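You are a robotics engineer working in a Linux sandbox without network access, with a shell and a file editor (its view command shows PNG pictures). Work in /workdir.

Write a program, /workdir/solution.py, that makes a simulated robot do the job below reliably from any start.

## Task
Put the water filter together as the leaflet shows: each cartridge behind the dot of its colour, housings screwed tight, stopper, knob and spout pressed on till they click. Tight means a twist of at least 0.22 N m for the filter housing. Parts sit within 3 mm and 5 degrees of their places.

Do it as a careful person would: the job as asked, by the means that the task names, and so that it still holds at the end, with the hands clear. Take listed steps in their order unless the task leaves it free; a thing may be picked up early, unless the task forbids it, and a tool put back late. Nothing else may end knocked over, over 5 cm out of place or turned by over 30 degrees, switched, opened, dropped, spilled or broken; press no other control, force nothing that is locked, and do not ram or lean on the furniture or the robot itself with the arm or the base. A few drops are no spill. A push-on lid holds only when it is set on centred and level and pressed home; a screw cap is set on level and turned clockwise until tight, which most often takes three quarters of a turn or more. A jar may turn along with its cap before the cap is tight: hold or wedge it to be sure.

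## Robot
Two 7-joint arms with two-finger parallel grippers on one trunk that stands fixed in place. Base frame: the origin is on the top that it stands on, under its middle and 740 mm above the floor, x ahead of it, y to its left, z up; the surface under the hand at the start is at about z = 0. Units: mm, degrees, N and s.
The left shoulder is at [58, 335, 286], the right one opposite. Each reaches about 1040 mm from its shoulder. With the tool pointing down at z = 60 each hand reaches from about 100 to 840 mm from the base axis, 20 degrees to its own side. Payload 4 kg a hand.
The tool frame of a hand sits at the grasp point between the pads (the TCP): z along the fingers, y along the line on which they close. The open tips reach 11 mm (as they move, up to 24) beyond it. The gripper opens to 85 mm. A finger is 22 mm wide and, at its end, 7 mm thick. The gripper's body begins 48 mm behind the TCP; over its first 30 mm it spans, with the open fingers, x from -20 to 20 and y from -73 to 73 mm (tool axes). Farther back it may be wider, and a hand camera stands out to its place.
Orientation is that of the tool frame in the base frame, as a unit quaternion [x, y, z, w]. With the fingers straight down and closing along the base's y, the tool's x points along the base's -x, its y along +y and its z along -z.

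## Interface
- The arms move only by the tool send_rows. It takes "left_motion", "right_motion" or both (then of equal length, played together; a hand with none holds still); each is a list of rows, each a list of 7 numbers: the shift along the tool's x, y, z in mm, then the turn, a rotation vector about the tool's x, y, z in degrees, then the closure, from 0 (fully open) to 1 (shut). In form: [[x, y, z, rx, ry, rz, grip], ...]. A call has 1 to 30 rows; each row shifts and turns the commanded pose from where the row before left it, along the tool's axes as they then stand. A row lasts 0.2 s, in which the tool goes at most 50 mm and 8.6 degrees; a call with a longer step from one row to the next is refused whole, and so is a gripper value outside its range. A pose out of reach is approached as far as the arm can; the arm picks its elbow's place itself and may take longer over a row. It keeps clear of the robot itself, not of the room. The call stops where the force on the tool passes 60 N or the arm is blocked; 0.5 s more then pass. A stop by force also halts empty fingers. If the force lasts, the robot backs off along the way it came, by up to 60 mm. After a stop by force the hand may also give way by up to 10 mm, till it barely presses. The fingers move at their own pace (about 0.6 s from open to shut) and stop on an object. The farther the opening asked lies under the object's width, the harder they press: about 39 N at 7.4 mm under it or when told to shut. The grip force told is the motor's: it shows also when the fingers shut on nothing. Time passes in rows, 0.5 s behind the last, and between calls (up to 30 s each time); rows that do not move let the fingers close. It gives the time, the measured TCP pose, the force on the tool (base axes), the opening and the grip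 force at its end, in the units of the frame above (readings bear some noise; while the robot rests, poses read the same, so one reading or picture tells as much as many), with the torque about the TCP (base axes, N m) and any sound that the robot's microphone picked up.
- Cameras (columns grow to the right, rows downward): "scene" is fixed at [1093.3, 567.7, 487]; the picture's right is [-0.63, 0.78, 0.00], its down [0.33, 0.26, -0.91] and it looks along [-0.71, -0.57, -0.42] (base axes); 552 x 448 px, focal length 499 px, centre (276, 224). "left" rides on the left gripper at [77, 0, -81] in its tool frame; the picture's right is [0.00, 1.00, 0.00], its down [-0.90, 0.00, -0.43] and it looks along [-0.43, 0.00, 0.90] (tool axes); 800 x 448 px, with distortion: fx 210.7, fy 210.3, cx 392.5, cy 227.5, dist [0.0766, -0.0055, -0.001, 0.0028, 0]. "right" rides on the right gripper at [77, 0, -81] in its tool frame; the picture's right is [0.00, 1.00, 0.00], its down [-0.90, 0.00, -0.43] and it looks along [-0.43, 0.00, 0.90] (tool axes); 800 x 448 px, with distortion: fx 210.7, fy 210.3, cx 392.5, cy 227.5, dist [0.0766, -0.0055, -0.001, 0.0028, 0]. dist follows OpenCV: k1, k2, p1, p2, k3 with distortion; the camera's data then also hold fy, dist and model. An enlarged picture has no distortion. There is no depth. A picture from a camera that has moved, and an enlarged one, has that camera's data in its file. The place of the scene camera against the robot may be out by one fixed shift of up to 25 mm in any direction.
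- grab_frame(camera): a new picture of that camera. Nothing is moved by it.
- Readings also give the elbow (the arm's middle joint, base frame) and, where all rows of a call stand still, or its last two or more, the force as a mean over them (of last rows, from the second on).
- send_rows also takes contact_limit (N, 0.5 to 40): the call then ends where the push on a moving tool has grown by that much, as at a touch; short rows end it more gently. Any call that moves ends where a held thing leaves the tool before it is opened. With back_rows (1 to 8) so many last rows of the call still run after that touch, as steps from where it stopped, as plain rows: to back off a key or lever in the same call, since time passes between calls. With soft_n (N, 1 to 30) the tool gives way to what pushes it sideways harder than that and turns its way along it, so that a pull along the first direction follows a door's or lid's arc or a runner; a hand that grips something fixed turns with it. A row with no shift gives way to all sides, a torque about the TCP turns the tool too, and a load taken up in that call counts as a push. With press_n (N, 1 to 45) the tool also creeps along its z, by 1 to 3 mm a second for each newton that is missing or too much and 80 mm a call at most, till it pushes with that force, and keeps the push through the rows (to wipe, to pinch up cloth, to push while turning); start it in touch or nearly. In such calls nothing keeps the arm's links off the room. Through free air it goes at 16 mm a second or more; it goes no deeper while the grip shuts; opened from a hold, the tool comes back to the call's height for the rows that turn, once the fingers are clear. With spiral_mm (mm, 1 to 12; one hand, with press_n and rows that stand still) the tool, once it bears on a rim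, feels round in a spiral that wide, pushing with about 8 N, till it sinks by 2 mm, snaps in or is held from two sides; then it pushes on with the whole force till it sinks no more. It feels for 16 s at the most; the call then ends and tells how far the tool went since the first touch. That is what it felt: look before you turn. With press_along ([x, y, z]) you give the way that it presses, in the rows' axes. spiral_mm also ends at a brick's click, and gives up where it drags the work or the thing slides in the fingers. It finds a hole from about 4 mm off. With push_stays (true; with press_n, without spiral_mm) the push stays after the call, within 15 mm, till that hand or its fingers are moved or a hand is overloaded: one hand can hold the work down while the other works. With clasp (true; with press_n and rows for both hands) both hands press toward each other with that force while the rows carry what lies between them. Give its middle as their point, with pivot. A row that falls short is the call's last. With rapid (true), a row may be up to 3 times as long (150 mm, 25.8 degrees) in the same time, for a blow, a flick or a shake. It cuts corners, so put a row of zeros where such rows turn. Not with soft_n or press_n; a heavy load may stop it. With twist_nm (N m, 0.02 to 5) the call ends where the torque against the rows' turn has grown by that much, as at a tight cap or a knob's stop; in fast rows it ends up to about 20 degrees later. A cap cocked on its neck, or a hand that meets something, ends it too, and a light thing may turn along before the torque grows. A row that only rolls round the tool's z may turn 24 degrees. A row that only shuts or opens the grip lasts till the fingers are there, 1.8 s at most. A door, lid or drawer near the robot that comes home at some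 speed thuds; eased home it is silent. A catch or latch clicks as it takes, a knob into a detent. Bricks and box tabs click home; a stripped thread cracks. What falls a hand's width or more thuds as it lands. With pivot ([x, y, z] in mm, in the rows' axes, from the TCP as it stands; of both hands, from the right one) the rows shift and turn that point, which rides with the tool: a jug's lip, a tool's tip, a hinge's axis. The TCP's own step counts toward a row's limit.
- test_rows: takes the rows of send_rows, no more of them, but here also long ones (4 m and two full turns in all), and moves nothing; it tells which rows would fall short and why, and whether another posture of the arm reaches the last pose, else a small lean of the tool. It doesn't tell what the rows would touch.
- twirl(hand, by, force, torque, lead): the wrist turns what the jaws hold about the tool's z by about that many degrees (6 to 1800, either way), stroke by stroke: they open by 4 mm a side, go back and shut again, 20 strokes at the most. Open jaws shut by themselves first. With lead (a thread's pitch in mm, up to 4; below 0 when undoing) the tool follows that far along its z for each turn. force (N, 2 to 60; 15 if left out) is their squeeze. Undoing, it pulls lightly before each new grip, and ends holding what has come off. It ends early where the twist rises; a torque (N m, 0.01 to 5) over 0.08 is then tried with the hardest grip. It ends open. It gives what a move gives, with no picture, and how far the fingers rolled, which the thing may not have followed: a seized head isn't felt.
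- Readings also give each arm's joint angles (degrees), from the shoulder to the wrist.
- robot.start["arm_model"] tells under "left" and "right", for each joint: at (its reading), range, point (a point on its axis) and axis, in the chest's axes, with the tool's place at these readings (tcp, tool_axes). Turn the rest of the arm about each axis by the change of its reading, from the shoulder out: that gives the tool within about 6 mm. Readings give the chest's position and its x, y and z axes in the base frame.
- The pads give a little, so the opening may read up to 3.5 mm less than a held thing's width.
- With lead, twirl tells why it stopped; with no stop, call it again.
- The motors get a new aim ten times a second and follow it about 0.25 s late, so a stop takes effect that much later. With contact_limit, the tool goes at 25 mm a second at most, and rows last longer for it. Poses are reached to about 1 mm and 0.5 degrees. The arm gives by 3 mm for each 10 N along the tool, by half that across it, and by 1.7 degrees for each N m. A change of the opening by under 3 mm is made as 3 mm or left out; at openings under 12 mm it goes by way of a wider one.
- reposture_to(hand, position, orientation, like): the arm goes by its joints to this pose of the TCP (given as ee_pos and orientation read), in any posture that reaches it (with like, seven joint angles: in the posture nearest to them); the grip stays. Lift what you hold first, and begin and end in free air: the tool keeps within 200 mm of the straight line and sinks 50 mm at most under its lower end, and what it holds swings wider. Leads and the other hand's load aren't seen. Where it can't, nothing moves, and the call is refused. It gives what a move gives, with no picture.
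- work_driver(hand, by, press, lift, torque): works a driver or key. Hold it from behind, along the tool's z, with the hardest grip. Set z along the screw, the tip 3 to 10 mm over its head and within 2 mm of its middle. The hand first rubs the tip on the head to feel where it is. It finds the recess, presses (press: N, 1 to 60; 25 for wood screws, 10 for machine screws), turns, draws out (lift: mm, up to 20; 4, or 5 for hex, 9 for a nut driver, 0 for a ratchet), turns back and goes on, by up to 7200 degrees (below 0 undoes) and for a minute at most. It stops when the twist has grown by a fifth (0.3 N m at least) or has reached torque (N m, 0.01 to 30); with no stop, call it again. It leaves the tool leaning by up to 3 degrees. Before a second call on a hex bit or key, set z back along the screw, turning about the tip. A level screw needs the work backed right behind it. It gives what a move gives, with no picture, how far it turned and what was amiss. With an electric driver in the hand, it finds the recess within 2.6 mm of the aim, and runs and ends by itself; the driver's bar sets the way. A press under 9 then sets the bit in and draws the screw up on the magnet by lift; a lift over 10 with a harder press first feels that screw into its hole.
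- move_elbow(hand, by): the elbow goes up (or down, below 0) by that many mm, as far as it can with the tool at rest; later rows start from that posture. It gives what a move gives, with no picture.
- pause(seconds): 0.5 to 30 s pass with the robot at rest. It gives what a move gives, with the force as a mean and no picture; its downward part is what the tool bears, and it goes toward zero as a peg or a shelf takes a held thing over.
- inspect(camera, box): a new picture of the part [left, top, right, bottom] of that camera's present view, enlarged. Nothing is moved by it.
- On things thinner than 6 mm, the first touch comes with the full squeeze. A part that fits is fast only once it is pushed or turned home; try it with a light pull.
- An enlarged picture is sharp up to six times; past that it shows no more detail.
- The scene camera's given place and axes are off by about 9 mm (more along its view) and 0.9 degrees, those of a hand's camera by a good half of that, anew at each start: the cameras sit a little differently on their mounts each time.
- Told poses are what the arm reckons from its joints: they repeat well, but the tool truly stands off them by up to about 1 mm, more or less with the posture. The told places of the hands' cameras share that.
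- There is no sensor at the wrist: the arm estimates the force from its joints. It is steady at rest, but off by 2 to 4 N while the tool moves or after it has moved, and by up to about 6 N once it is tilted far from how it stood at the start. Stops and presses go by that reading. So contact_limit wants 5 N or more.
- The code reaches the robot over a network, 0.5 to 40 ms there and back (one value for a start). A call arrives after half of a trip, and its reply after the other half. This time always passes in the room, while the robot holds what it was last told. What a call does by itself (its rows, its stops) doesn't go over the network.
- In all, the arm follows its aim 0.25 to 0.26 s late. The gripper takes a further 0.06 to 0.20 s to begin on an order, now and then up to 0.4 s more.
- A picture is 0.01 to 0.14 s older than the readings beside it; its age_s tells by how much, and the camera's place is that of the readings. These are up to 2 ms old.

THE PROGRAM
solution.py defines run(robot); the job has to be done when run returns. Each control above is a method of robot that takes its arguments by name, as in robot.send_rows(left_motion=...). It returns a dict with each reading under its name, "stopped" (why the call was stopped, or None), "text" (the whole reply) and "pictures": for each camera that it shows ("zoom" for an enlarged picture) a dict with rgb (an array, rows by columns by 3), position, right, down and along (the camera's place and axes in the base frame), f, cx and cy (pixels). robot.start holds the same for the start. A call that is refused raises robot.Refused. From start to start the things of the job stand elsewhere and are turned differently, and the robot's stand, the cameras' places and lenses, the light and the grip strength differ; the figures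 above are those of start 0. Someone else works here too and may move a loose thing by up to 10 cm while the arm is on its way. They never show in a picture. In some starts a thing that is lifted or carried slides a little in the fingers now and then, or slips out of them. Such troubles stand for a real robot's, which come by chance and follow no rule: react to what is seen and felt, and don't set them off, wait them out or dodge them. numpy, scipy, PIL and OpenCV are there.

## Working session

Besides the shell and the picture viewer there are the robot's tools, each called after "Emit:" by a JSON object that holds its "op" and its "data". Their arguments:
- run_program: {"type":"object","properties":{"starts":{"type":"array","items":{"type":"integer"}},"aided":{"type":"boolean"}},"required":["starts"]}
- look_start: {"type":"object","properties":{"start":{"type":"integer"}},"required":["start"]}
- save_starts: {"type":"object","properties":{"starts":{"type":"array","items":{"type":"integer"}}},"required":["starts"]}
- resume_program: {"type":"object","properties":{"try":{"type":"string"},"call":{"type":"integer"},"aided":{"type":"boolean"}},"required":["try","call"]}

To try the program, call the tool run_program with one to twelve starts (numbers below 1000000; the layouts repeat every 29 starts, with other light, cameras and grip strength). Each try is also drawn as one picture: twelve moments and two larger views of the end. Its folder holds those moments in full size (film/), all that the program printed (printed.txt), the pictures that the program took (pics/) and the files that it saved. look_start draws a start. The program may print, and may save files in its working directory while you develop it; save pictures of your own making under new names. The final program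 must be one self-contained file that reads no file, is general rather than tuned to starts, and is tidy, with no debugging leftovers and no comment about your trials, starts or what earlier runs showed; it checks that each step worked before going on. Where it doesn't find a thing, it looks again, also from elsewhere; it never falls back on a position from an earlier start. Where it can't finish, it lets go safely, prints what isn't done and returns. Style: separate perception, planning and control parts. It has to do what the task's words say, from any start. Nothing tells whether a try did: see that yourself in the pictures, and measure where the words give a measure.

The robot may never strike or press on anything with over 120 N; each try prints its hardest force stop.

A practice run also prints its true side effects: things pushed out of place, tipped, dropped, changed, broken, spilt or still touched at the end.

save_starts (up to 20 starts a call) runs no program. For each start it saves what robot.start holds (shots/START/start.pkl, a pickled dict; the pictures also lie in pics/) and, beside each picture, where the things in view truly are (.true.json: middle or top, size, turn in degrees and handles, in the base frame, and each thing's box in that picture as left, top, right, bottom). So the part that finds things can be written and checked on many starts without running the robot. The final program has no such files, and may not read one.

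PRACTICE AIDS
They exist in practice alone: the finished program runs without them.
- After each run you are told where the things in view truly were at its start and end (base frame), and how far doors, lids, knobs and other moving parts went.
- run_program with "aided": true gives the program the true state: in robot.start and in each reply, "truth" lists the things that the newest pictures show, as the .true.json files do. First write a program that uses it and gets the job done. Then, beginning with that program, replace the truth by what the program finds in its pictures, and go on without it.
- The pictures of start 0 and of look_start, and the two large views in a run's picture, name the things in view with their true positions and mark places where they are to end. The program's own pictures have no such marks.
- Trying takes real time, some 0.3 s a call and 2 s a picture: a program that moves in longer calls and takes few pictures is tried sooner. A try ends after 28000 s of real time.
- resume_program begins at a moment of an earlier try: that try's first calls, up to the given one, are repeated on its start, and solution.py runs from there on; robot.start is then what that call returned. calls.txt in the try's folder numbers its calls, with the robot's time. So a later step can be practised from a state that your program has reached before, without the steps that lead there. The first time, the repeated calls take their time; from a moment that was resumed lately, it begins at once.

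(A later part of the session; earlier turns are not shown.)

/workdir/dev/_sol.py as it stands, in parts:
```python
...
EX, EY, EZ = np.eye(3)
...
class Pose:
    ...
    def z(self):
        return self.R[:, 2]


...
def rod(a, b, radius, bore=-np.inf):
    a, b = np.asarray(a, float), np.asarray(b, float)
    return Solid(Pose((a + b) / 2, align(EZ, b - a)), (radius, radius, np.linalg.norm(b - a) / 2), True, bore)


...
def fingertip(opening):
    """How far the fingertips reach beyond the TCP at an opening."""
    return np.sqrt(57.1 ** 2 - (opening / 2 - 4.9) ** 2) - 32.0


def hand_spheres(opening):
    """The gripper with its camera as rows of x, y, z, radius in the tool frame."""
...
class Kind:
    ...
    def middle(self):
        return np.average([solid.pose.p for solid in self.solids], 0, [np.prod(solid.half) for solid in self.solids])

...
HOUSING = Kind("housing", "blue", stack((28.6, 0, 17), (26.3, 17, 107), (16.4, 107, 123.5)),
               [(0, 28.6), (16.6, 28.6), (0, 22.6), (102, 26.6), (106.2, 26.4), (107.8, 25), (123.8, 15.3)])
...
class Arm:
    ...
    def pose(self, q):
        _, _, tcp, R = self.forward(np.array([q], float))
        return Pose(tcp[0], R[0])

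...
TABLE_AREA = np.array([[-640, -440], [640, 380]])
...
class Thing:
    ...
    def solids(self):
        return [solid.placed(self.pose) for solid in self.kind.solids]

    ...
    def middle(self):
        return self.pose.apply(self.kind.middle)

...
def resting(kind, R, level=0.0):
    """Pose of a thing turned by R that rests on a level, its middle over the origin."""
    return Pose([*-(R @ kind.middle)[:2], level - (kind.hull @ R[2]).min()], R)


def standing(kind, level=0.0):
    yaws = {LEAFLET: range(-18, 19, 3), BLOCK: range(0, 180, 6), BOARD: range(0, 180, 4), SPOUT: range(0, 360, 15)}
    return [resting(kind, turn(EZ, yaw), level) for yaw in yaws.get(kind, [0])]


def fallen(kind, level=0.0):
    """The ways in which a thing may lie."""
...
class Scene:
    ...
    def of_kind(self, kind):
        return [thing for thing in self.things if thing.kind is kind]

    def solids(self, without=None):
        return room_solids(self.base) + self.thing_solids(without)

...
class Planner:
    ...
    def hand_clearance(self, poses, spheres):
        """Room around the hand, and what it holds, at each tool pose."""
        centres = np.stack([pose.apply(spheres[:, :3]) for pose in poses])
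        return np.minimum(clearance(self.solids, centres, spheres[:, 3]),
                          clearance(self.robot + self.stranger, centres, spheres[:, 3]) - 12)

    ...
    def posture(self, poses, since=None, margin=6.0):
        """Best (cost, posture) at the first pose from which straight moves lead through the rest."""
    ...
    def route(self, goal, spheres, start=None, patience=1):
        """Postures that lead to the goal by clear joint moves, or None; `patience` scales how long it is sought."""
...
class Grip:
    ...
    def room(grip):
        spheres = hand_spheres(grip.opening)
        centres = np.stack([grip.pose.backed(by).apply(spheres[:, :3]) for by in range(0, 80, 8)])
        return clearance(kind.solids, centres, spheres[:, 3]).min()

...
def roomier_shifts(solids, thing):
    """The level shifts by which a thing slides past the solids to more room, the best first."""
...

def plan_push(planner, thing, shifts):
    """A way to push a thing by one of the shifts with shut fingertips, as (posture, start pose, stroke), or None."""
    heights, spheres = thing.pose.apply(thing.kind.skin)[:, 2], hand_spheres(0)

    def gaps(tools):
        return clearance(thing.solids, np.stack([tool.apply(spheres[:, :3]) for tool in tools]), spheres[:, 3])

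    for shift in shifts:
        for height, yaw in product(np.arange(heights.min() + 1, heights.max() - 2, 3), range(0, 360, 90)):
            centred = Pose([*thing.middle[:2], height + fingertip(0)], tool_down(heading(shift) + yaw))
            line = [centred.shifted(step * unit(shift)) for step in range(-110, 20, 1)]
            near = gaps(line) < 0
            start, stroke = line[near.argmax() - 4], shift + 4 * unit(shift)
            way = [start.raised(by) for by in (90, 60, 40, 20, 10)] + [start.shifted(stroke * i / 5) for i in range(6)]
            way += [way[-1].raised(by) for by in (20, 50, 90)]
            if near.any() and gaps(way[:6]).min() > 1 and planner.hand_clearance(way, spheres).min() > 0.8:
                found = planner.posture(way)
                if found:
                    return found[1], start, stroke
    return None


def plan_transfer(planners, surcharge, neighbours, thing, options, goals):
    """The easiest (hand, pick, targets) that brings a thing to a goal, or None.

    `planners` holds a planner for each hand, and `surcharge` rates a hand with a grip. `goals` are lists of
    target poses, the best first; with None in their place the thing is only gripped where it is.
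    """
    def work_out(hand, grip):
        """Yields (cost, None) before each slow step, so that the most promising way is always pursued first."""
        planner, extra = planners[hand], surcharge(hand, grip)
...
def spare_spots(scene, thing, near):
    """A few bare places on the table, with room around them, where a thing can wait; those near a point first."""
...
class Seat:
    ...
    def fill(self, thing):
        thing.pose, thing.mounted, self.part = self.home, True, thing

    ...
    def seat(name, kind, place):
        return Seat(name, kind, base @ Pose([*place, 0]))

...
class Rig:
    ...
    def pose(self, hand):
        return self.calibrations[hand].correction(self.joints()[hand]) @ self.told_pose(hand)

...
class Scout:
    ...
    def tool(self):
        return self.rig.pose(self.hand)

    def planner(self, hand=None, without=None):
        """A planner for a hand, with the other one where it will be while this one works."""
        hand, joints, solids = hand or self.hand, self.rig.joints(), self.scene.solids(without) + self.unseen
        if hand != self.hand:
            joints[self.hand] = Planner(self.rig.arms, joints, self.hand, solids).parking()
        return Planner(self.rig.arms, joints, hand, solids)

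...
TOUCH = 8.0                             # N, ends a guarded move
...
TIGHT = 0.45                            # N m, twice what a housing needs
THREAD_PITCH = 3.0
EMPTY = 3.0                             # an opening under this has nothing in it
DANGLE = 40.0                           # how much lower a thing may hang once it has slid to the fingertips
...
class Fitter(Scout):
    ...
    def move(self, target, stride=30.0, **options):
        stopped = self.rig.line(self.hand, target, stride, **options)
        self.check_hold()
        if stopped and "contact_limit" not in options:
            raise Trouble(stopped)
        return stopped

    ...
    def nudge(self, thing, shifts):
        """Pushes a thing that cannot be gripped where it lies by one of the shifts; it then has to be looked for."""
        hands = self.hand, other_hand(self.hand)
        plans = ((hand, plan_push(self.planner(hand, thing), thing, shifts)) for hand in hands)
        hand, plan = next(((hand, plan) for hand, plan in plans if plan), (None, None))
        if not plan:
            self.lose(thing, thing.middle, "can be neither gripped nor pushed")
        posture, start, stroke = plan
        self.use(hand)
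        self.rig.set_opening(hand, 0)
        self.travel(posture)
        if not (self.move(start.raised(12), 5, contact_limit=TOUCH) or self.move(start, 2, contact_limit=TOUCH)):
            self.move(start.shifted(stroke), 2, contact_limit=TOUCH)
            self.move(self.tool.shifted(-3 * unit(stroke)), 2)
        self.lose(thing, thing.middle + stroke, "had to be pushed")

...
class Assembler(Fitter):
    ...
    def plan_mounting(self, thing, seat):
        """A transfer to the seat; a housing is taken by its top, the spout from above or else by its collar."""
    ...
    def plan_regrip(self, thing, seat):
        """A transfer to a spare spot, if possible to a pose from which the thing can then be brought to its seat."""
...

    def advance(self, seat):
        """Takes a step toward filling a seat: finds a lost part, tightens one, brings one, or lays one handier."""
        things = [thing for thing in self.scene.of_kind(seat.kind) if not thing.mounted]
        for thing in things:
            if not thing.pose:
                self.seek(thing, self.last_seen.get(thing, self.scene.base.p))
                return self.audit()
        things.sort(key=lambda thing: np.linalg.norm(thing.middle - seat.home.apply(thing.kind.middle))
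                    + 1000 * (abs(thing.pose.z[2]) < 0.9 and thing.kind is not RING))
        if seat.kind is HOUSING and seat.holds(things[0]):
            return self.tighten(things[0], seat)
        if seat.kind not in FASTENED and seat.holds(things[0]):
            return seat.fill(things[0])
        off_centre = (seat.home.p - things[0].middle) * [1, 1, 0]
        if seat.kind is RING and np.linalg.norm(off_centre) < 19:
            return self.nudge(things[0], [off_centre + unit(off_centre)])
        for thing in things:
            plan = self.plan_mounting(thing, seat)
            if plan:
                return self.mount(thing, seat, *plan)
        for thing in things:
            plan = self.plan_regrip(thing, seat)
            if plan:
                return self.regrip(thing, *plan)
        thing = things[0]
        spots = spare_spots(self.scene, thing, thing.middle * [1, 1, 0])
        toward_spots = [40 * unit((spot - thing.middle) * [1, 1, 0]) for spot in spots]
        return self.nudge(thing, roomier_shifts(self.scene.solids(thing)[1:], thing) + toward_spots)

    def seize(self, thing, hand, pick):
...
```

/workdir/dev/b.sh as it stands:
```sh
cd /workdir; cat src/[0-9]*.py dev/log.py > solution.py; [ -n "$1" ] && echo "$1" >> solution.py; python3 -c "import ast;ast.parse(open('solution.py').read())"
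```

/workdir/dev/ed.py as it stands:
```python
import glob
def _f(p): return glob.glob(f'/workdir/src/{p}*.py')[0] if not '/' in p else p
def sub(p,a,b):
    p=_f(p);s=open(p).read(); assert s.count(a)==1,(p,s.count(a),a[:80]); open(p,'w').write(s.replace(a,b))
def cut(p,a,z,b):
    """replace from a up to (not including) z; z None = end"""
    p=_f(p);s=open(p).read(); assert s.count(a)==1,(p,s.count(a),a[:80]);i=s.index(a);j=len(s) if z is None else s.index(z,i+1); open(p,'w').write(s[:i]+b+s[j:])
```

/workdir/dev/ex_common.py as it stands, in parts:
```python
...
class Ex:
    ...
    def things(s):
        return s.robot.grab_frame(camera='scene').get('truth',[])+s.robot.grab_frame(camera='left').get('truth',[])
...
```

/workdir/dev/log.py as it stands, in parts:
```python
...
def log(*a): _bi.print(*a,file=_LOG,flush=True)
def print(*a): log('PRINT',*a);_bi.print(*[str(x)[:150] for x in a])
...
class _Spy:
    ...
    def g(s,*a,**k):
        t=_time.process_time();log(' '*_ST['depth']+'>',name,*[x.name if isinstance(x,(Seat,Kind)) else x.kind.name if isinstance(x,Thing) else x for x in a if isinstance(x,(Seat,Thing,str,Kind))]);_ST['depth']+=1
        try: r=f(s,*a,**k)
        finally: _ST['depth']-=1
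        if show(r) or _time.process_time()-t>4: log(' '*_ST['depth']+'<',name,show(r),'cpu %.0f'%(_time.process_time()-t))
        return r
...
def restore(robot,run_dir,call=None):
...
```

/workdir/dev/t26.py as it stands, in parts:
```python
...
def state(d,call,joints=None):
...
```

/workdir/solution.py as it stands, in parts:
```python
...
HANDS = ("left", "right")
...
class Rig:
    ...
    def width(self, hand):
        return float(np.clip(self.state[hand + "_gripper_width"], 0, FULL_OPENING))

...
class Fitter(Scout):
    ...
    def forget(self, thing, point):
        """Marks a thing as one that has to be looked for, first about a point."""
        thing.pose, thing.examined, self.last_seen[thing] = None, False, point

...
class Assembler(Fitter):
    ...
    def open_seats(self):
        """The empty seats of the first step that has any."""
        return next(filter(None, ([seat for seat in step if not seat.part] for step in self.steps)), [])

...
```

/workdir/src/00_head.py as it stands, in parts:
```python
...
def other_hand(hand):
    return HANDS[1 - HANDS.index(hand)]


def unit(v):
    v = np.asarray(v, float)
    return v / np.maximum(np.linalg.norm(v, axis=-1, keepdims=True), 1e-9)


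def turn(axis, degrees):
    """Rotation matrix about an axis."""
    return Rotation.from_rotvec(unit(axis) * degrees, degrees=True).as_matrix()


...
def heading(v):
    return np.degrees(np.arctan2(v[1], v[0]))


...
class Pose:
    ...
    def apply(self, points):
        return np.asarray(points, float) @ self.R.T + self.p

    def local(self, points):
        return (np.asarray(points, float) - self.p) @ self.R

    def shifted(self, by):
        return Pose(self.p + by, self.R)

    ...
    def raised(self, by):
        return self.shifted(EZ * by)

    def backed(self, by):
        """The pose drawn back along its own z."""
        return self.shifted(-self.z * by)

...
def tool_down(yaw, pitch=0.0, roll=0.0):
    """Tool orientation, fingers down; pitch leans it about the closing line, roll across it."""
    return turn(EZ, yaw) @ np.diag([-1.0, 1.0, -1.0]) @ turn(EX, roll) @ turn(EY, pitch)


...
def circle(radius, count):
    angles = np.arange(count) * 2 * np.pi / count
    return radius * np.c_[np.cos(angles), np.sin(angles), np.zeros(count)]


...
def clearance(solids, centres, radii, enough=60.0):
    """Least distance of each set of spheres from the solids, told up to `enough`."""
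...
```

View /workdir/dev/o/m.png

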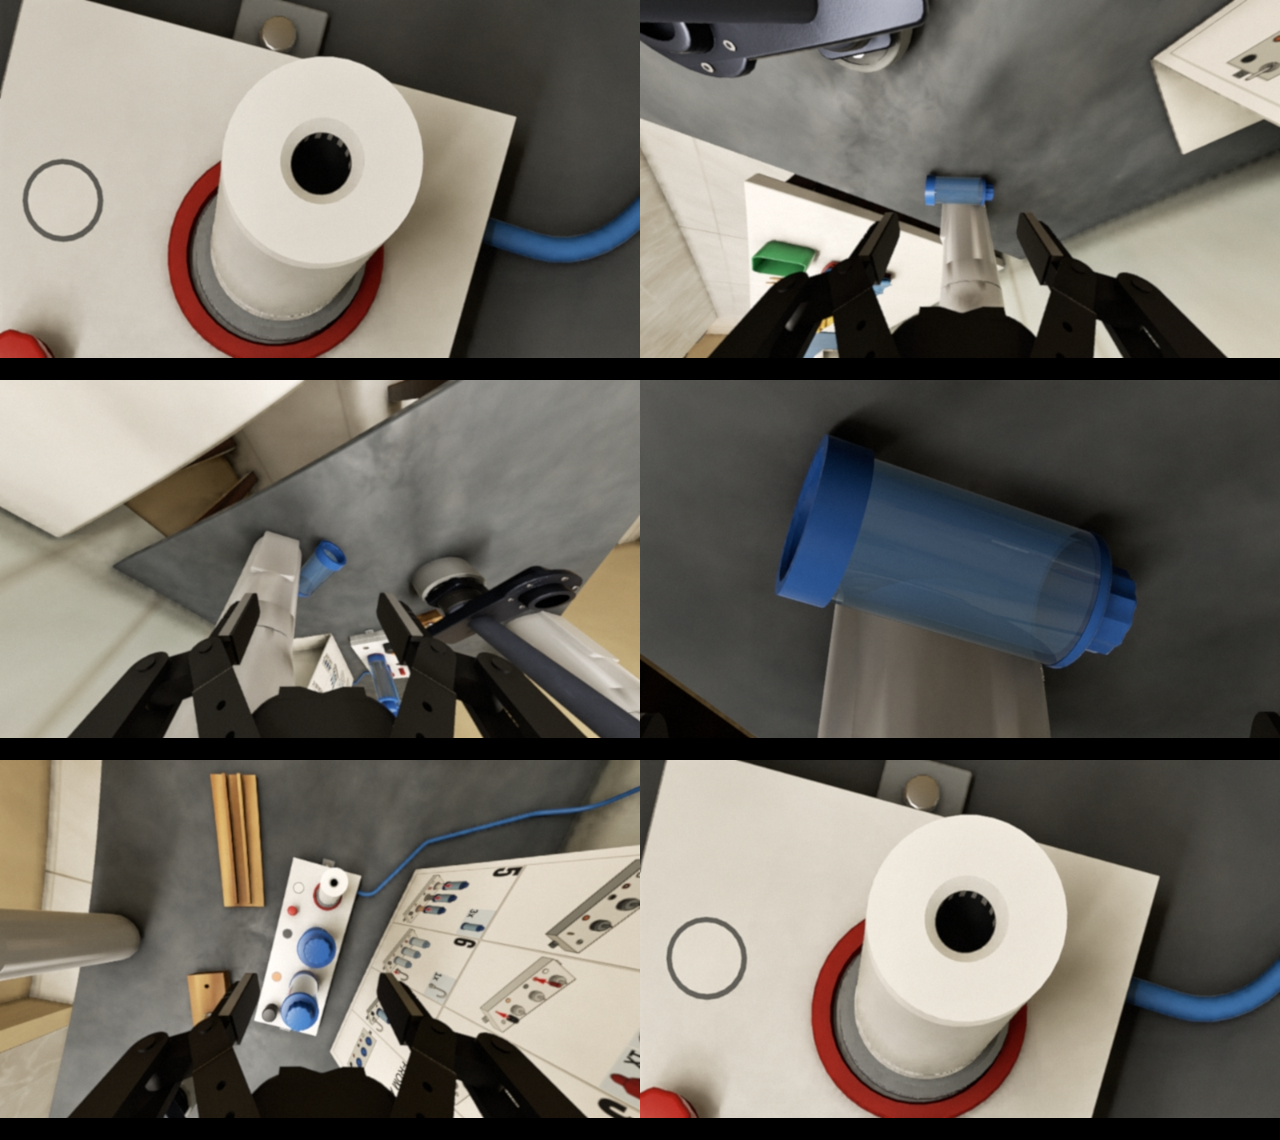

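```bash
cd /workdir && ls runs/*/world.pkl | awk -F/ '{print $2}' | tail -60 | tr '\n' ' '; echo; cat dev/t26.py | head -50; nproc; sed -n 1,30p src/00_head.py
```

```text
020_start91 020_start98 020_start99 029_start103 029_start116 029_start118 029_start122 029_start123 029_start88 029_start91 031_start124 031_start125 031_start126 031_start130 031_start131 031_start133 031_start134 038_start135 038_start136 038_start137 038_start139 038_start140 039_start141 039_start142 039_start143 039_start144 040_start145 040_start147 040_start149 040_start152 041_start153 041_start154 041_start155 041_start156 043_start157 043_start158 043_start159 043_start160 043_start161 044_start200 044_start201 044_start202 044_start203 044_start204 044_start205 044_start206 046_start212 046_start213 046_start214 046_start215 046_start216 046_start217 046_start218 050_start219 050_start220 050_start221 050_start222 050_start223 050_start224 050_start225 
import sys;sys.path.insert(0,'dev')
from dbg import *
import re,ast
def state(d,call,joints=None):
    d='runs/'+d;W=pickle.load(open(d+'/world.pkl','rb'))
    S=[pickle.load(open(f,'rb')) for f in glob.glob(d+'/state*.pkl')];st=next(x['start'] for x in S if x['start'])
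    A=Assembler(type('R',(),dict(start=st))());A.scene=sc=Scene(Pose(*W['base']));sc.views=[loadv(f) for f in glob.glob(d+'/wide*.pkl')]
    s=pickle.load(open(f'{d}/state{call}.pkl','rb'));A.hand=s['hand'];A.rig.closure=s['closure']
    for t,(p,m) in zip(sc.things,s['things']): t.pose,t.mounted=p and Pose(*p),m
    A.steps=leaflet_steps(sc.base,[n.split()[0] for n,_,_ in s['seats'][5:8]]);A.last_seen={sc.things[i]:p for i,p in s['last'].items()}
    for x,(n,p,a) in zip(sum(A.steps,[]),s['seats']): x.part,x.attempts=p and sc.things[p],max(a-1,0)
    A.rig.state=dict(A.rig.state)
    for h in HANDS: A.rig.state[h+'_joint angles']=[0,-25,0,50,0,105,100]
    for l in open(d+'/log.txt'):
        m=re.match(r'\s+#(\d+) \S+ repo (\w).*(\[[-\d, ]+\])',l)
        if m and int(m[1])<=call: A.rig.state[{'l':'left','r':'right'}[m[2]]+'_joint angles']=eval(m[3])
    return A
if __name__=='__main__':
    A=state('029_start103',445);S=A.scene;t=S.of_kind(SPOUT)[0];seat=A.steps[-1][0]
    print(t.pose.p,t.pose.R.round(2),seat.loose.p,seat.loose.R.round(2),[(x.kind.name,x.pose.p.round()) for x in S.things])
    for h in HANDS:
        P=A.planner(h,t)
        for g in GRIPS[SPOUT]:
            if g.width<15 or g.opening<36: continue
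            pk=plan_pick(P,t,g)
            if not pk: continue
            r=[plan_placement(P,S.thing_solids(t),SPOUT,g,T,pk.posture) for T in ([seat.loose],spins(seat.loose))]
            tool=seat.loose@g.pose
            print(h,g.pose.z.round(2),'pick %.0f'%pk.cost,[x and round(x.cost) for x in r],'room',P.hand_clearance([tool],hand_spheres(30)).round(1),clearance(S.thing_solids(t),seat.loose.apply(SPOUT.skin),0.0).round(1),
                  bool(P.route(pk.posture,hand_spheres(g.opening))),[x and bool(P.route(x.posture,laden(SPOUT,g.pose.inv(),g.width),pk.lifted(P.arm))) for x in r])
2
"""Assembles the water filter: knob and stopper, rings, cartridges, housings, spout.

The file has four parts: geometry helpers, perception, planning and control;
the job at the end strings them together. Units are mm, degrees and N.
"""
import heapq
import math
from collections import Counter
from dataclasses import dataclass, field, replace
from functools import cached_property
from itertools import chain, permutations, product

import cv2
import numpy as np
from scipy.ndimage import gaussian_filter1d, maximum_filter
from scipy.optimize import least_squares
from scipy.sparse.csgraph import dijkstra
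from scipy.spatial.transform import Rotation

# ======================================================================
# Geometry helpers
# ======================================================================

EX, EY, EZ = np.eye(3)
HANDS = ("left", "right")


def other_hand(hand):
    return HANDS[1 - HANDS.index(hand)]
```

```bash
cd /workdir && cat > /tmp/e.py <<'EOF'
import sys;sys.path.insert(0,'/workdir/dev')
from ed import *
cut('32','def plan_push(planner, thing, shifts):','def plan_transfer(','''def leads_outward(base, point, shift):
    """Whether a shift takes a point that is near the table's border still nearer to it."""
    before, after = base.local([point, point + shift])[:, :2]
    inner = TABLE_AREA + [[150], [-150]]
    return np.linalg.norm(after - after.clip(*inner)) > np.linalg.norm(before - before.clip(*inner)) + 5


def plan_push(planner, thing, shifts, lean):
    """A way to push a thing by one of the shifts with shut fingertips, as (posture, start pose, stroke), or None.

    The hand leans by `lean` degrees to whichever side leaves it room.
    """
    spheres, steps = hand_spheres(0), np.arange(-110, 20)[:, None]
    low, high = np.sort(thing.pose.apply(thing.kind.skin)[:, 2])[[0, -1]]
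    heights = np.arange(low + 1, high - 2, max(3, (high - low) / 8))
    tilts = [turn(axis, lean) for axis in circle(1, 8 if lean else 1)]

    def gaps(tool, offsets):
        return clearance(thing.solids, tool.apply(spheres[:, :3]) + offsets[:, None], spheres[:, 3])

    for shift, height, tilt, yaw in product(shifts, heights, tilts, range(0, 360, 90)):
        R = tilt @ tool_down(heading(shift) + yaw)
        lowest = (spheres[:, :3] @ R[2] - spheres[:, 3]).min()
        centred = Pose([*(thing.middle - fingertip(0) * R[:, 2])[:2], height - lowest], R)
        near = gaps(centred, steps * unit(shift)) < 0
        start, stroke = centred.shifted(steps[near.argmax() - 4] * unit(shift)), shift + 4 * unit(shift)
        descent = np.array([90, 60, 40, 20, 10, 0])[:, None] * -start.z
        way = [start.shifted(by) for by in (*descent, *np.linspace(0, stroke, 6)[1:], *(stroke + descent[-2::-2]))]
        if near.any() and gaps(start, descent).min() > 1 and planner.hand_clearance(way, spheres).min() > 0.8:
            found = planner.posture(way)
            if found and planner.route(found[1], spheres):
                return found[1], start, stroke
    return None


''')
sub('42','''        hands = self.hand, other_hand(self.hand)
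        plans = ((hand, plan_push(self.planner(hand, thing), thing, shifts)) for hand in hands)
''','''        ways = product(PUSH_LEANS, (self.hand, other_hand(self.hand)))
        plans = ((hand, plan_push(self.planner(hand, thing), thing, shifts, lean)) for lean, hand in ways)
''')
sub('42','self.move(start.raised(12), 5, contact_limit=TOUCH) or','self.move(start.backed(12), 5, contact_limit=TOUCH) or')
sub('42','''THREAD_PITCH = 3.0
''','''PUSH_LEANS = (0, 22, 45)                # degrees, tried in turn till the hand has room to push a thing
THREAD_PITCH = 3.0
''')
sub('50','''        thing = things[0]
        spots = spare_spots(self.scene, thing, thing.middle * [1, 1, 0])
        toward_spots = [40 * unit((spot - thing.middle) * [1, 1, 0]) for spot in spots]
        return self.nudge(thing, roomier_shifts(self.scene.solids(thing)[1:], thing) + toward_spots)
''','''        return self.nudge(things[0], self.freeing_shifts(things[0]))
''')
sub('50','''    def advance(self, seat):
''','''    def freeing_shifts(self, thing):
        """Shifts that may bring a thing to where it can be gripped: to more room, else toward a spare spot."""
        scene = self.scene
        shifts = roomier_shifts(scene.solids(thing)[1:] + self.planner().robot, thing)
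        spots = spare_spots(scene, thing, thing.middle * [1, 1, 0])
        shifts += [40 * unit((spot - thing.middle) * [1, 1, 0]) for spot in spots]
        return [shift for shift in shifts if not leads_outward(scene.base, thing.middle, shift)]

    def advance(self, seat):
''')
EOF
python3 /tmp/e.py; sed -n 76,86p src/00_head.py; grep STATE runs/044_start202/log.txt | tr '\n' ' '; grep -A1 STATE runs/044_start202/log.txt | grep advance | tr '\n' ';'; grep "^base" runs/044_start20[0-6]/log.txt runs/050*/log.txt | cut -c1-80
```

```text
    def inv(self):
        return Pose(-self.R.T @ self.p, self.R.T)

    def apply(self, points):
        return np.asarray(points, float) @ self.R.T + self.p

    def local(self, points):
        return (np.asarray(points, float) - self.p) @ self.R

    def shifted(self, by):
STATE 57 STATE 91 STATE 124 STATE 153 STATE 186 STATE 223 STATE 249 STATE 275 STATE 307 STATE 335 STATE 363 STATE 395 STATE 422 STATE 450 > advance knob;> advance stopper;> advance ring behind the white dot;> advance ring behind the black dot;> advance ring behind the orange dot;> advance white cartridge;> advance black cartridge;> advance orange cartridge;> advance housing behind the white dot;> advance housing behind the black dot;> advance housing behind the orange dot;> advance housing behind the black dot;> advance housing behind the black dot;> advance spout;runs/044_start200/log.txt:base [500.  -35.2   0.1] -179.85993415225374 {'left': 
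runs/044_start201/log.txt:base [500.1 -35.5   0.1] -179.919098905568 {'left': [-
runs/044_start202/log.txt:base [377.8 117.3  -0. ] -135.0133968840739 {'left': [
runs/044_start203/log.txt:base [500.7 -35.6   0. ] 179.8544441596432 {'left': [-
runs/044_start204/log.txt:base [499.7 -34.2   0.1] -179.89590043696933 {'left': 
runs/044_start205/log.txt:base [499.5 -34.4   0.2] -179.89348377217155 {'left': 
runs/044_start206/log.txt:base [377.8 117.1   0.1] -134.7895322161256 {'left': [
runs/050_start219/log.txt:base [450.8 -35.4   0.1] 179.90808456712062 {'left': [
runs/050_start220/log.txt:base [379.3 116.8   0. ] -135.00119744291774 {'left': 
runs/050_start221/log.txt:base [500.2 -34.3  -0. ] -179.91376380464078 {'left': 
runs/050_start222/log.txt:base [378.3 117.4   0.1] -134.97595265237223 {'left': 
runs/050_start223/log.txt:base [500.1 -33.8   0. ] -179.8653191950227 {'left': [
runs/050_start224/log.txt:base [378.4 116.7   0.1] -134.955092217008 {'left': [-
runs/050_start225/log.txt:base [335.3 -99.1   0.1] -89.96687193570233 {'left': [
```

```bash
cd /workdir && cat > dev/t70.py <<'EOF'
import sys;sys.path.insert(0,'dev')
from t26 import *
import time
def rescue(A,t,seat,limit=6):
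    out=[]
    for i in range(limit):
        seat.attempts=i+1
        if A.plan_mounting(t,seat): return out+['MOUNT']
        if A.plan_regrip(t,seat): return out+['REGRIP']
        shifts=A.freeing_shifts(t);t0=time.time()
        for lean,hand in product(PUSH_LEANS,(A.hand,other_hand(A.hand))):
            p=plan_push(A.planner(hand,t),t,shifts,lean)
            if p: break
        else: return out+['STUCK %d shifts %.0fs'%(len(shifts),time.time()-t0)]
        s=p[2]-4*unit(p[2]);t.pose=t.pose.shifted(s);out.append(f"{hand[0]} lean{lean} {s[:2].round()} h{p[1].apply(EZ*fingertip(0))[2]:.0f} {time.time()-t0:.0f}s")
    return out+['LIMIT']
if __name__=='__main__':
    A=state('044_start202',307);S=A.scene;seat=A.steps[3][0]
    hs=S.of_kind(HOUSING)
    for h,s in zip(hs[1:],A.steps[3][1:]): s.fill(h)
    t=hs[0]
    for yaw in (-13,0,15,180):
        t.pose=Pose([59,-255,0])@resting(HOUSING,turn(EZ,yaw)@turn(EY,91.2))
        t0=time.time();print(yaw,rescue(A,t,seat),'%.0fs'%(time.time()-t0),flush=True)
EOF
timeout 560 python3 dev/t70.py
```

```text
-13 ['l lean22 [45.  0.] h4 4s', 'l lean22 [-32.  32.] h4 4s', 'REGRIP'] 54s
0 ['r lean45 [42. 17.] h6 37s', 'REGRIP'] 98s
15 ['r lean45 [42. 17.] h6 35s', 'REGRIP'] 83s
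180 ['l lean22 [42. 17.] h4 3s', 'REGRIP'] 33s
```

```bash
cd /workdir && cat > dev/t71.py <<'EOF'
import sys;sys.path.insert(0,'dev')
from t70 import *
import re
r=np.random.default_rng(int(sys.argv[1]))
RUNS=['044_start202','044_start200','050_start225','050_start219']
def calls(d):
    L=open(f'runs/{d}/log.txt').read()
    return [(int(a),b) for a,b in re.findall(r'STATE (\d+)\n> advance (.*)',L)]
for n in range(int(sys.argv[2])):
    d=RUNS[r.integers(len(RUNS))];C=calls(d);want=r.choice(['housing','housing','cartridge','cartridge','knob','stopper','spout','ring'])
    call,name=[c for c in C if want in c[1]][0]
    A=state(d,call);S=A.scene;seat=next(s for st in A.steps for s in st if s.name==name);t=next(x for x in S.of_kind(seat.kind) if not x.mounted)
    cols=[rod(a.shoulder*[1,1,0],a.shoulder,53) for a in A.rig.arms.values()]
    for tries in range(200):
        rests=fallen(t.kind) or standing(t.kind);rest=rests[r.integers(len(rests))]
        p=S.base.apply([r.uniform(-560,560),r.uniform(-340,100),0]);pose=Pose(p*[1,1,0])@rest
        target=r.choice(['col','col','mast','any'])
        goal={'col':cols[r.integers(2)].pose.p,'mast':np.zeros(3),'any':p+300*circle(1,36)[r.integers(36)]}[target]*[1,1,0]
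        sol=S.solids(t)[1:]+cols;g=lambda q:clearance(sol,q.apply(t.kind.skin),0.0)
        if g(pose)<3: continue
        u=unit(goal-pose.apply(t.kind.middle)*[1,1,0])*[1,1,0]
        for i in range(400):
            gap=g(pose)
            if gap<1: break
            pose=pose.shifted(u*max(0.7,gap*.8))
        loc=S.base.local(pose.apply(t.kind.middle))
        if gap<1 and -600<loc[0]<600 and -400<loc[1]<120: break
    t.pose=pose;m=t.middle.round();t0=time.time()
    print(n,d[-3:],t.kind.name,target,m,'z',pose.z.round(1),rescue(A,t,seat),'%.0fs'%(time.time()-t0),flush=True)
EOF
nohup python3 dev/t71.py 1 40 > dev/o/t71a.txt 2>&1 &
cd /workdir && sh dev/b.sh
```

```text
(no output)
```

Emit:
{"op": "run_program", "data": {"starts": [231], "aided": true}}

```text
start 231: the program ran to its end; ended at 1224 s after 569 calls; force stops 0; side effects: none; picture: runs/052_start231/film.png
truly, at the start (base frame, mm): sealing ring middle [409.0, 426.0, 19.0], turned -119.0 degrees; white cartridge middle [482.0, 317.0, 44.0], turned -145.0 degrees; sealing ring middle [371.0, 358.0, 19.0], turned -119.0 degrees; black cartridge middle [553.0, 265.0, 44.0], turned 101.0 degrees; sealing ring middle [333.0, 290.0, 19.0], turned -119.0 degrees; orange cartridge middle [649.0, 315.0, 44.0], turned -144.0 degrees; filter housing middle [165.0, -24.0, 27.0], turned -175.0 degrees; filter housing middle [247.0, -146.0, 62.0], turned -137.0 degrees; filter housing middle [91.0, -151.0, 27.0], turned -19.0 degrees; filter spout middle [130.0, 77.0, 73.0], turned -116.0 degrees; drain stopper middle [168.0, 155.0, 25.0], turned -116.0 degrees; tap knob middle [248.0, 238.0, 11.0], turned -154.0 degrees; filter leaflet middle [534.0, -58.0, 133.0], turned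 -143.0 degrees; ribbed board middle [371.0, 358.0, 9.0], turned -119.0 degrees; small block middle [153.0, 123.0, 11.0], turned -116.0 degrees
truly, at the end (base frame, mm): sealing ring middle [343.0, 60.0, 32.0], turned -165.0 degrees; white cartridge middle [470.0, 187.0, 88.0], turned -160.0 degrees; sealing ring middle [406.0, 124.0, 32.0], turned -150.0 degrees; black cartridge middle [406.0, 124.0, 88.0], turned 70.0 degrees; orange cartridge middle [343.0, 60.0, 88.0], turned -159.0 degrees; filter housing middle [407.0, 124.0, 96.0], turned -125.0 degrees; filter housing middle [470.0, 187.0, 96.0], turned -94.0 degrees; filter housing middle [343.0, 60.0, 96.0], turned 105.0 degrees; filter spout middle [290.0, -10.0, 81.0], turned -137.0 degrees; drain stopper middle [397.0, 197.0, 34.0], turned 16.0 degrees; tap knob middle [257.0, 47.0, 41.0], turned -169.0 degrees
stopper: the stopper slipped out of the fingers
stopper: the stopper had to be pushed
The filter is put together.
```

```bash
cd /workdir && cat dev/o/t71a.txt; pgrep -af t71; tail -32 runs/051_start231/calls.txt | cut -c1-80 | tr '\n' ';'; echo; grep -A1 STATE runs/052_start231/log.txt | grep -v '^--' | paste - - | tail -12; diff <(cat src/[0-9]*.py) <(cat bak/src_09/[0-9]*.py) | wc -l
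```

```text
0 200 knob col [495. 254.  15.] z [-0.7  0.7  0. ] ['l lean0 [45.  0.] h19 1s', 'MOUNT'] 32s
1 202 white cartridge mast [175. 233.  18.] z [0.7 0.7 0. ] ['MOUNT'] 1s
2 200 knob any [ 857. -120.   11.] z [ 0. -0. -1.] ['STUCK 14 shifts 15s'] 35s
3 219 spout col [104. 240.  12.] z [ 0.7 -0.7 -0.1] ['MOUNT'] 2s
4 202 spout col [490. 281.  20.] z [ 1.  -0.2  0.1] ['MOUNT'] 2s
5 219 ring col [786.  61.   2.] z [0. 0. 1.] ['l lean22 [45.  0.] h4 1s', 'l lean22 [ 19. -35.] h3 0s', 'l lean22 [18. 36.] h4 1s', 'l lean45 [18. 36.] h6 1s', 'l lean45 [18. 36.] h8 1s', 'l lean45 [-40.   3.] h8 1s', 'LIMIT'] 36s
6 200 knob col [788. -77.  15.] z [-0.9 -0.5  0. ] ['STUCK 13 shifts 22s'] 40s
7 219 white cartridge mast [59. 43. 18.] z [-0.9  0.5  0. ] ['r lean22 [ 42. -17.] h4 9s', 'l lean22 [ 0. 33.] h33 3s', 'MOUNT'] 363s
8 202 spout col [477. 404.  20.] z [ 0.3 -0.9  0.1] ['MOUNT'] 1s
9 200 spout mast [58. 46. 14.] z [-0.3  0.9 -0.1] ['r lean22 [45.  0.] h16 3s', 'REGRIP'] 125s
10 202 stopper col [187. 194.   9.] z [0. 1. 0.] ['r lean0 [ 42. -17.] h1 0s', 'MOUNT'] 19s
11 200 housing any [211.  83.  28.] z [-0.7 -0.7 -0. ] ['REGRIP'] 17s
12 202 spout col [144. 369.  20.] z [ 1.  -0.2  0.1] ['REGRIP'] 13s
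13 200 ring mast [235.  69.   2.] z [0. 0. 1.] ['MOUNT'] 9s
14 200 knob col [757.   8.  15.] z [0.3 1.  0. ] ['MOUNT'] 1s
15 200 ring col [163. -12.   2.] z [0. 0. 1.] ['MOUNT'] 3s
16 219 housing col [147. 261.  28.] z [ 0.5 -0.9 -0. ] ['REGRIP'] 10s
17 225 knob col [ 411. -100.   15.] z [1. 0. 0.] ['r lean0 [-1. 40.] h26 0s', 'r lean0 [-1. 40.] h26 0s', 'r lean0 [-1. 40.] h26 1s', 'MOUNT'] 82s
18 225 stopper col [128. 313.   9.] z [ 0.9 -0.5  0. ] ['l lean45 [38. 11.] h6 14s', 'MOUNT'] 24s
19 219 white cartridge any [701. -79.  18.] z [0.3 1.  0. ] ['MOUNT'] 1s
20 202 spout mast [ 27. -54.  20.] z [-1.  -0.2  0.1] ['REGRIP'] 5s
21 200 white cartridge any [1092.  158.   18.] z [0.5 0.9 0. ] ['STUCK 12 shifts 15s'] 52s
22 200 knob col [284.  21.  15.] z [ 1.  -0.3  0. ] ['r lean0 [ 6. -6.] h19 1s', 'r lean0 [-29.  27.] h5 1s', 'r lean22 [ 30. -30.] h4 6s', 'r lean0 [-29.  27.] h8 1s', 'r lean22 [ 31. -31.] h3 6s', 'r lean22 [-29.  28.] h4 6s', 'LIMIT'] 303s
23 202 ring mast [464. 385.   2.] z [0. 0. 1.] ['MOUNT'] 3s
24 225 ring mast [141. 324.   2.] z [0. 0. 1.] ['r lean22 [17. 42.] h4 1s', 'r lean22 [ 9. 22.] h4 1s', 'r lean22 [-23. -33.] h3 1s', 'r lean22 [ -0. -45.] h4 1s', 'r lean22 [ -0. -45.] h4 1s', 'MOUNT'] 77s
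25 202 white cartridge col [139. 397.  18.] z [0.5 0.9 0. ] ['MOUNT'] 1s
26 200 housing mast [29. 70. 28.] z [-1.   0.3 -0. ] ['l lean22 [45.  0.] h39 4s', 'REGRIP'] 35s
27 219 spout col [815. 146.  12.] z [-0.5  0.9 -0.1] ['MOUNT'] 2s
28 219 white cartridge col [800. 153.  18.] z [1.  0.3 0. ] ['MOUNT'] 1s
29 225 ring col [112. 223.   2.] z [0. 0. 1.] ['MOUNT'] 3s
30 225 spout mast [  17. -395.   20.] z [-0.9  0.4  0.1] ['l lean22 [ 37. -14.] h12 17s', 'r lean45 [ -0. -34.] h5 17s', 'MOUNT'] 88s
31 225 knob col [ 33. -58.  14.] z [-0.5 -0.9  0. ] ['l lean22 [42.  0.] h30 12s', 'REGRIP'] 76s
32 202 ring col [  8. 273.   2.] z [0. 0. 1.] ['r lean22 [ 32. -32.] h4 1s', 'r lean22 [ 25. -25.] h4 1s', 'MOUNT'] 33s
33 200 housing mast [730. 200.  28.] z [ 1.   0.3 -0. ] ['REGRIP'] 9s
34 200 white cartridge mast [43. 51. 18.] z [-0.7  0.7  0. ] ['r lean22 [ 42. -17.] h4 10s', 'l lean22 [ 8. -8.] h13 4s', 'l lean22 [10. 39.] h35 5s', 'MOUNT'] 236s
35 200 spout mast [701. -37.  20.] z [-0.5  0.9  0.1] ['MOUNT'] 3s
36 219 housing any [683. -97.  28.] z [-0.9  0.5 -0. ] ['REGRIP'] 8s
37 225 white cartridge col [278. 210.  18.] z [-0.5  0.9  0. ] ['MOUNT'] 1s
38 202 spout any [149. -17.  12.] z [-0.3  0.9 -0.1] ['REGRIP'] 66s
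39 200 white cartridge col [587. 101.  18.] z [-1.   0.3  0. ] ['MOUNT'] 1s
717 1639.4 s grab_frame;718 1639.4 s inspect;719 1656.3 s reposture_to;720 1657.0 s send_rows;721 1657.0 s grab_frame;722 1661.2 s reposture_to;723 1663.8 s reposture_to;724 1664.6 s send_rows;725 1664.6 s grab_frame;726 1672.6 s reposture_to;727 1673.3 s send_rows;728 1673.3 s inspect;729 1677.6 s reposture_to;730 1679.1 s send_rows;731 1679.2 s grab_frame;732 1679.2 s inspect;733 1697.0 s reposture_to;734 1697.7 s send_rows;735 1697.7 s grab_frame;736 1701.7 s reposture_to;737 1704.2 s reposture_to;738 1704.9 s send_rows;739 1704.9 s grab_frame;740 1712.9 s reposture_to;741 1713.6 s send_rows;742 1713.6 s inspect;743 1717.3 s reposture_to;744 1718.0 s send_rows;745 1718.0 s grab_frame;746 1718.1 s inspect;747 1735.0 s reposture_to;748 1737.3 s reposture_to;
STATE 212	> advance ring behind the black dot
STATE 242	> advance ring behind the orange dot
STATE 279	> advance white cartridge
STATE 305	> advance black cartridge
STATE 332	> advance orange cartridge
STATE 364	> advance housing behind the white dot
STATE 392	> advance housing behind the black dot
STATE 418	> advance housing behind the orange dot
STATE 446	> advance housing behind the black dot
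STATE 475	> advance housing behind the orange dot
STATE 508	> advance housing behind the orange dot
STATE 537	> advance spout
81
```

```bash
cd /workdir && cat > dev/x_col.py <<'EOF'
def run(robot):
    try:
        A=restore(robot,'052_start231',508);A.hand='right';A.rig.closure={h:1-A.rig.width(h)/85 for h in HANDS}
        hs=A.scene.of_kind(HOUSING);seats=A.steps[3]
        for h,s in zip(hs[1:],seats[1:]): s.fill(h)
        seats[0].part,seats[0].attempts=None,0;hs[0].mounted=False;A.forget(hs[0],np.array([59.,-255,27]))
        for stage in (A.fill_seats,A.leave):
            try: stage()
            except (Trouble,Hopeless) as t: print('Stopped:',t)
        print('open:',[x.name for x in A.open_seats()])
    except Exception as e: log(_tb.format_exc());_bi.print('CRASH',repr(e)[:200])
EOF
sh dev/b.sh "$(cat dev/x_col.py)"; tail -3 solution.py
```

```text
            except (Trouble,Hopeless) as t: print('Stopped:',t)
        print('open:',[x.name for x in A.open_seats()])
    except Exception as e: log(_tb.format_exc());_bi.print('CRASH',repr(e)[:200])
```

Emit:
{"op": "resume_program", "data": {"try": "051_start231", "call": 746, "aided": true}}

```text
start 231: the program ran to its end; ended at 2289 s after 203 calls; force stops 0; side effects: none; picture: runs/053_start231/film.png
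truly, at the start (base frame, mm): sealing ring middle [409.0, 426.0, 19.0], turned -119.0 degrees; white cartridge middle [482.0, 317.0, 44.0], turned -145.0 degrees; sealing ring middle [371.0, 358.0, 19.0], turned -119.0 degrees; black cartridge middle [553.0, 265.0, 44.0], turned 101.0 degrees; sealing ring middle [333.0, 290.0, 19.0], turned -119.0 degrees; orange cartridge middle [649.0, 315.0, 44.0], turned -144.0 degrees; filter housing middle [165.0, -24.0, 27.0], turned -175.0 degrees; filter housing middle [247.0, -146.0, 62.0], turned -137.0 degrees; filter housing middle [91.0, -151.0, 27.0], turned -19.0 degrees; filter spout middle [130.0, 77.0, 73.0], turned -116.0 degrees; drain stopper middle [168.0, 155.0, 25.0], turned -116.0 degrees; tap knob middle [248.0, 238.0, 11.0], turned -154.0 degrees; filter leaflet middle [534.0, -58.0, 133.0], turned -143.0 degrees; ribbed board middle [371.0, 358.0, 9.0], turned -119.0 degrees; small block middle [153.0, 123.0, 11.0], turned -116.0 degrees
truly, at the end (base frame, mm): white cartridge middle [470.0, 188.0, 88.0], turned -161.0 degrees; black cartridge middle [407.0, 124.0, 88.0], turned 71.0 degrees; orange cartridge middle [343.0, 60.0, 88.0], turned 172.0 degrees; filter housing middle [343.0, 60.0, 96.0], turned -139.0 degrees; filter housing middle [407.0, 124.0, 96.0], turned 75.0 degrees; filter housing middle [470.0, 187.0, 96.0], turned -28.0 degrees; filter spout middle [290.0, -11.0, 81.0], turned -136.0 degrees; drain stopper middle [397.0, 197.0, 34.0], turned -146.0 degrees; tap knob middle [257.0, 47.0, 41.0], turned -169.0 degrees
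housing behind the white dot: the housing had to be pushed
housing behind the white dot: the housing had to be pushed
open: []
```

```bash
cd /workdir; grep -v "plan none\|> plan$" runs/053_start231/log.txt | grep -v " fit[0-9]" | awk '/> nudge/{c=16} /> advance|IDENT|PRINT/{print substr($0,1,150);next} c>0{print substr($0,1,150);c--}' | head -70
```

```text
> advance housing behind the white dot
   IDENT housing q0.65 [  59.  -254.2   27.2] err[0.  0.8 0.2] tilt 91/91
> advance housing behind the white dot
 > nudge housing
    #518 1763s repo r [451.4, -141.9, 519.0] F[3.2, -0.1, -2.2] w85.2    [14, -2, -20, 78, 14, 76, 137] 
    #519 1766s repo r [252.3, -328.4, 753.1] F[3.3, -1.6, -0.1] w85.2    [0, -25, 0, 50, 0, 105, 137] 
    #520 1767s send l [251.5, 328.8, 753.2] F[0.3, 0.9, 0.5] w0.0     
    #521 1770s repo l [437.4, 119.3, 408.0] F[-0.5, 2.3, 1.9] w0.0    [27, 10, -21, 82, 26, 83, -131] 
    #522 1772s repo l [180.9, -6.4, 60.5] F[0.0, 2.4, 1.8] w0.0    [57, 45, -43, 114, 55, 61, -121] 
    #523 1783s repo l [-38.2, -221.6, 182.0] F[-0.4, 2.3, 1.0] w0.0    [71, 38, -50, 98, 53, 45, 97] 
    #524 1784s repo l [-38.3, -247.6, 117.0] F[-0.4, 3.3, 1.2] w0.0    [75, 45, -44, 97, 61, 40, 97] 
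    #525 1788s send l [-38.5, -276.0, 45.9] F[-0.6, 3.1, 1.5] w0.0 {'contact_limit': 8.0}    
    #526 1790s send l [-37.1, -281.4, 34.3] F[-1.8, 2.8, 1.4] w0.0 {'contact_limit': 8.0}    
    #527 1796s send l [6.3, -261.7, 35.8] F[-2.9, 2.7, 3.2] w0.0 {'contact_limit': 8.0}    
    #528 1797s send l [4.3, -262.0, 34.3] F[-0.6, 2.1, 2.3] w0.0     
PRINT housing behind the white dot: the housing had to be pushed
> put_away
 > back_off
    #529 1800s send l [3.7, -236.0, 100.2] F[-0.3, 2.5, -0.5] w0.0 {'contact_limit': 20}    
STATE 529
> advance housing behind the white dot
   IDENT housing q0.79 [  94.3 -250.6   27. ] err[ 0.3  0.4 -0. ] tilt 91/91
> advance housing behind the white dot
 > nudge housing
    #549 1870s send l [374.6, 67.4, 245.9] F[-2.4, 3.0, 0.5] w0.0     
    #550 1880s repo l [374.1, 67.0, 406.8] F[-2.1, 2.2, 0.1] w0.0    [43, 13, 5, 73, -1, 94, -105] 
    #551 1883s repo l [186.0, -302.9, 116.8] F[-1.0, 3.9, -0.9] w0.0    [74, 63, 17, 42, -35, 87, -105] 
    #552 1887s send l [157.1, -302.7, 45.5] F[0.5, 2.7, 2.7] w0.0 {'contact_limit': 8.0}    
    #553 1889s send l [153.1, -303.4, 34.9] F[-1.0, 2.5, 2.4] w0.0 {'contact_limit': 8.0}    
    #554 1894s send l [118.1, -267.6, 33.6] F[-1.0, 1.0, 1.3] w0.0 {'contact_limit': 8.0}    
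    #555 1895s send l [120.3, -270.0, 33.6] F[-2.2, 3.6, 0.3] w0.0     
PRINT housing behind the white dot: the housing had to be pushed
> put_away
 > back_off
    #556 1899s send l [150.1, -270.2, 107.6] F[-3.0, 3.2, -0.7] w0.0 {'contact_limit': 20}    
STATE 556
> advance housing behind the white dot
 > seek housing
    #557 1901s repo l [176.3, -270.2, 172.8] F[-1.7, 3.2, -0.4] w0.0    [75, 54, 15, 51, -32, 87, -112] 
    #558 1903s repo l [107.2, -168.7, 224.8] F[-2.1, 2.7, 0.4] w0.0    [101, 31, 27, 83, -14, 70, -112] 
    #559 1904s send l [107.1, -168.5, 224.5] F[-0.9, 1.7, 0.0] w84.8     
   IDENT housing q0.80 [  69.5 -222.    26.9] err[ 0.5  0.  -0.1] tilt 91/91
> advance housing behind the white dot
> advance housing behind the white dot
> advance housing behind the white dot
> advance spout
PRINT open: []
```

View /workdir/runs/053_start231/film.png

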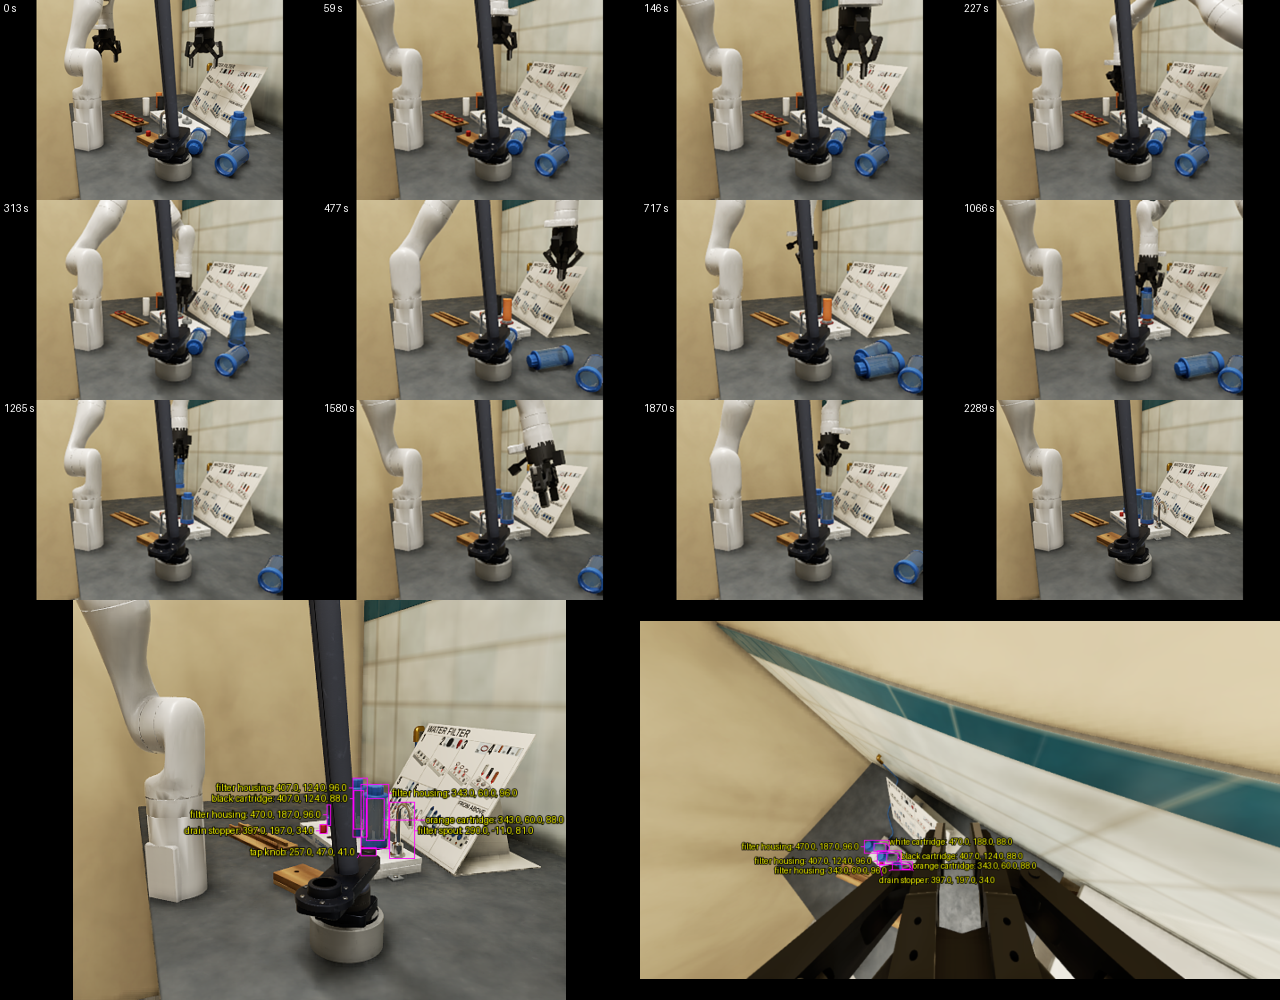

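```bash
cd /workdir && cat src/[0-9]*.py > solution.py && cp -r src bak/src_10 && python3 - <<'EOF'
import ast,re,collections
s=open('solution.py').read();t=ast.parse(s)
print('lines',s.count('\n'),'long',[i+1 for i,l in enumerate(s.split('\n')) if len(l)>120])
words=collections.Counter(re.findall(r'[A-Za-z_]\w*',s))
defs=[n.name for n in ast.walk(t) if isinstance(n,(ast.FunctionDef,ast.ClassDef))]+[x.id for n in t.body if isinstance(n,ast.Assign) for tg in n.targets for x in ast.walk(tg) if isinstance(x,ast.Name)]
print('unused',[d for d in defs if words[d]<2 and not d.startswith('__')])
print('file access',re.findall(r'\bopen\(|pickle|truth|imwrite',s))
EOF
md5sum solution.py
```

```text
lines 2400 long []
unused []
file access []
373e67f452bad45ae0ad0219415db61c  solution.py
```

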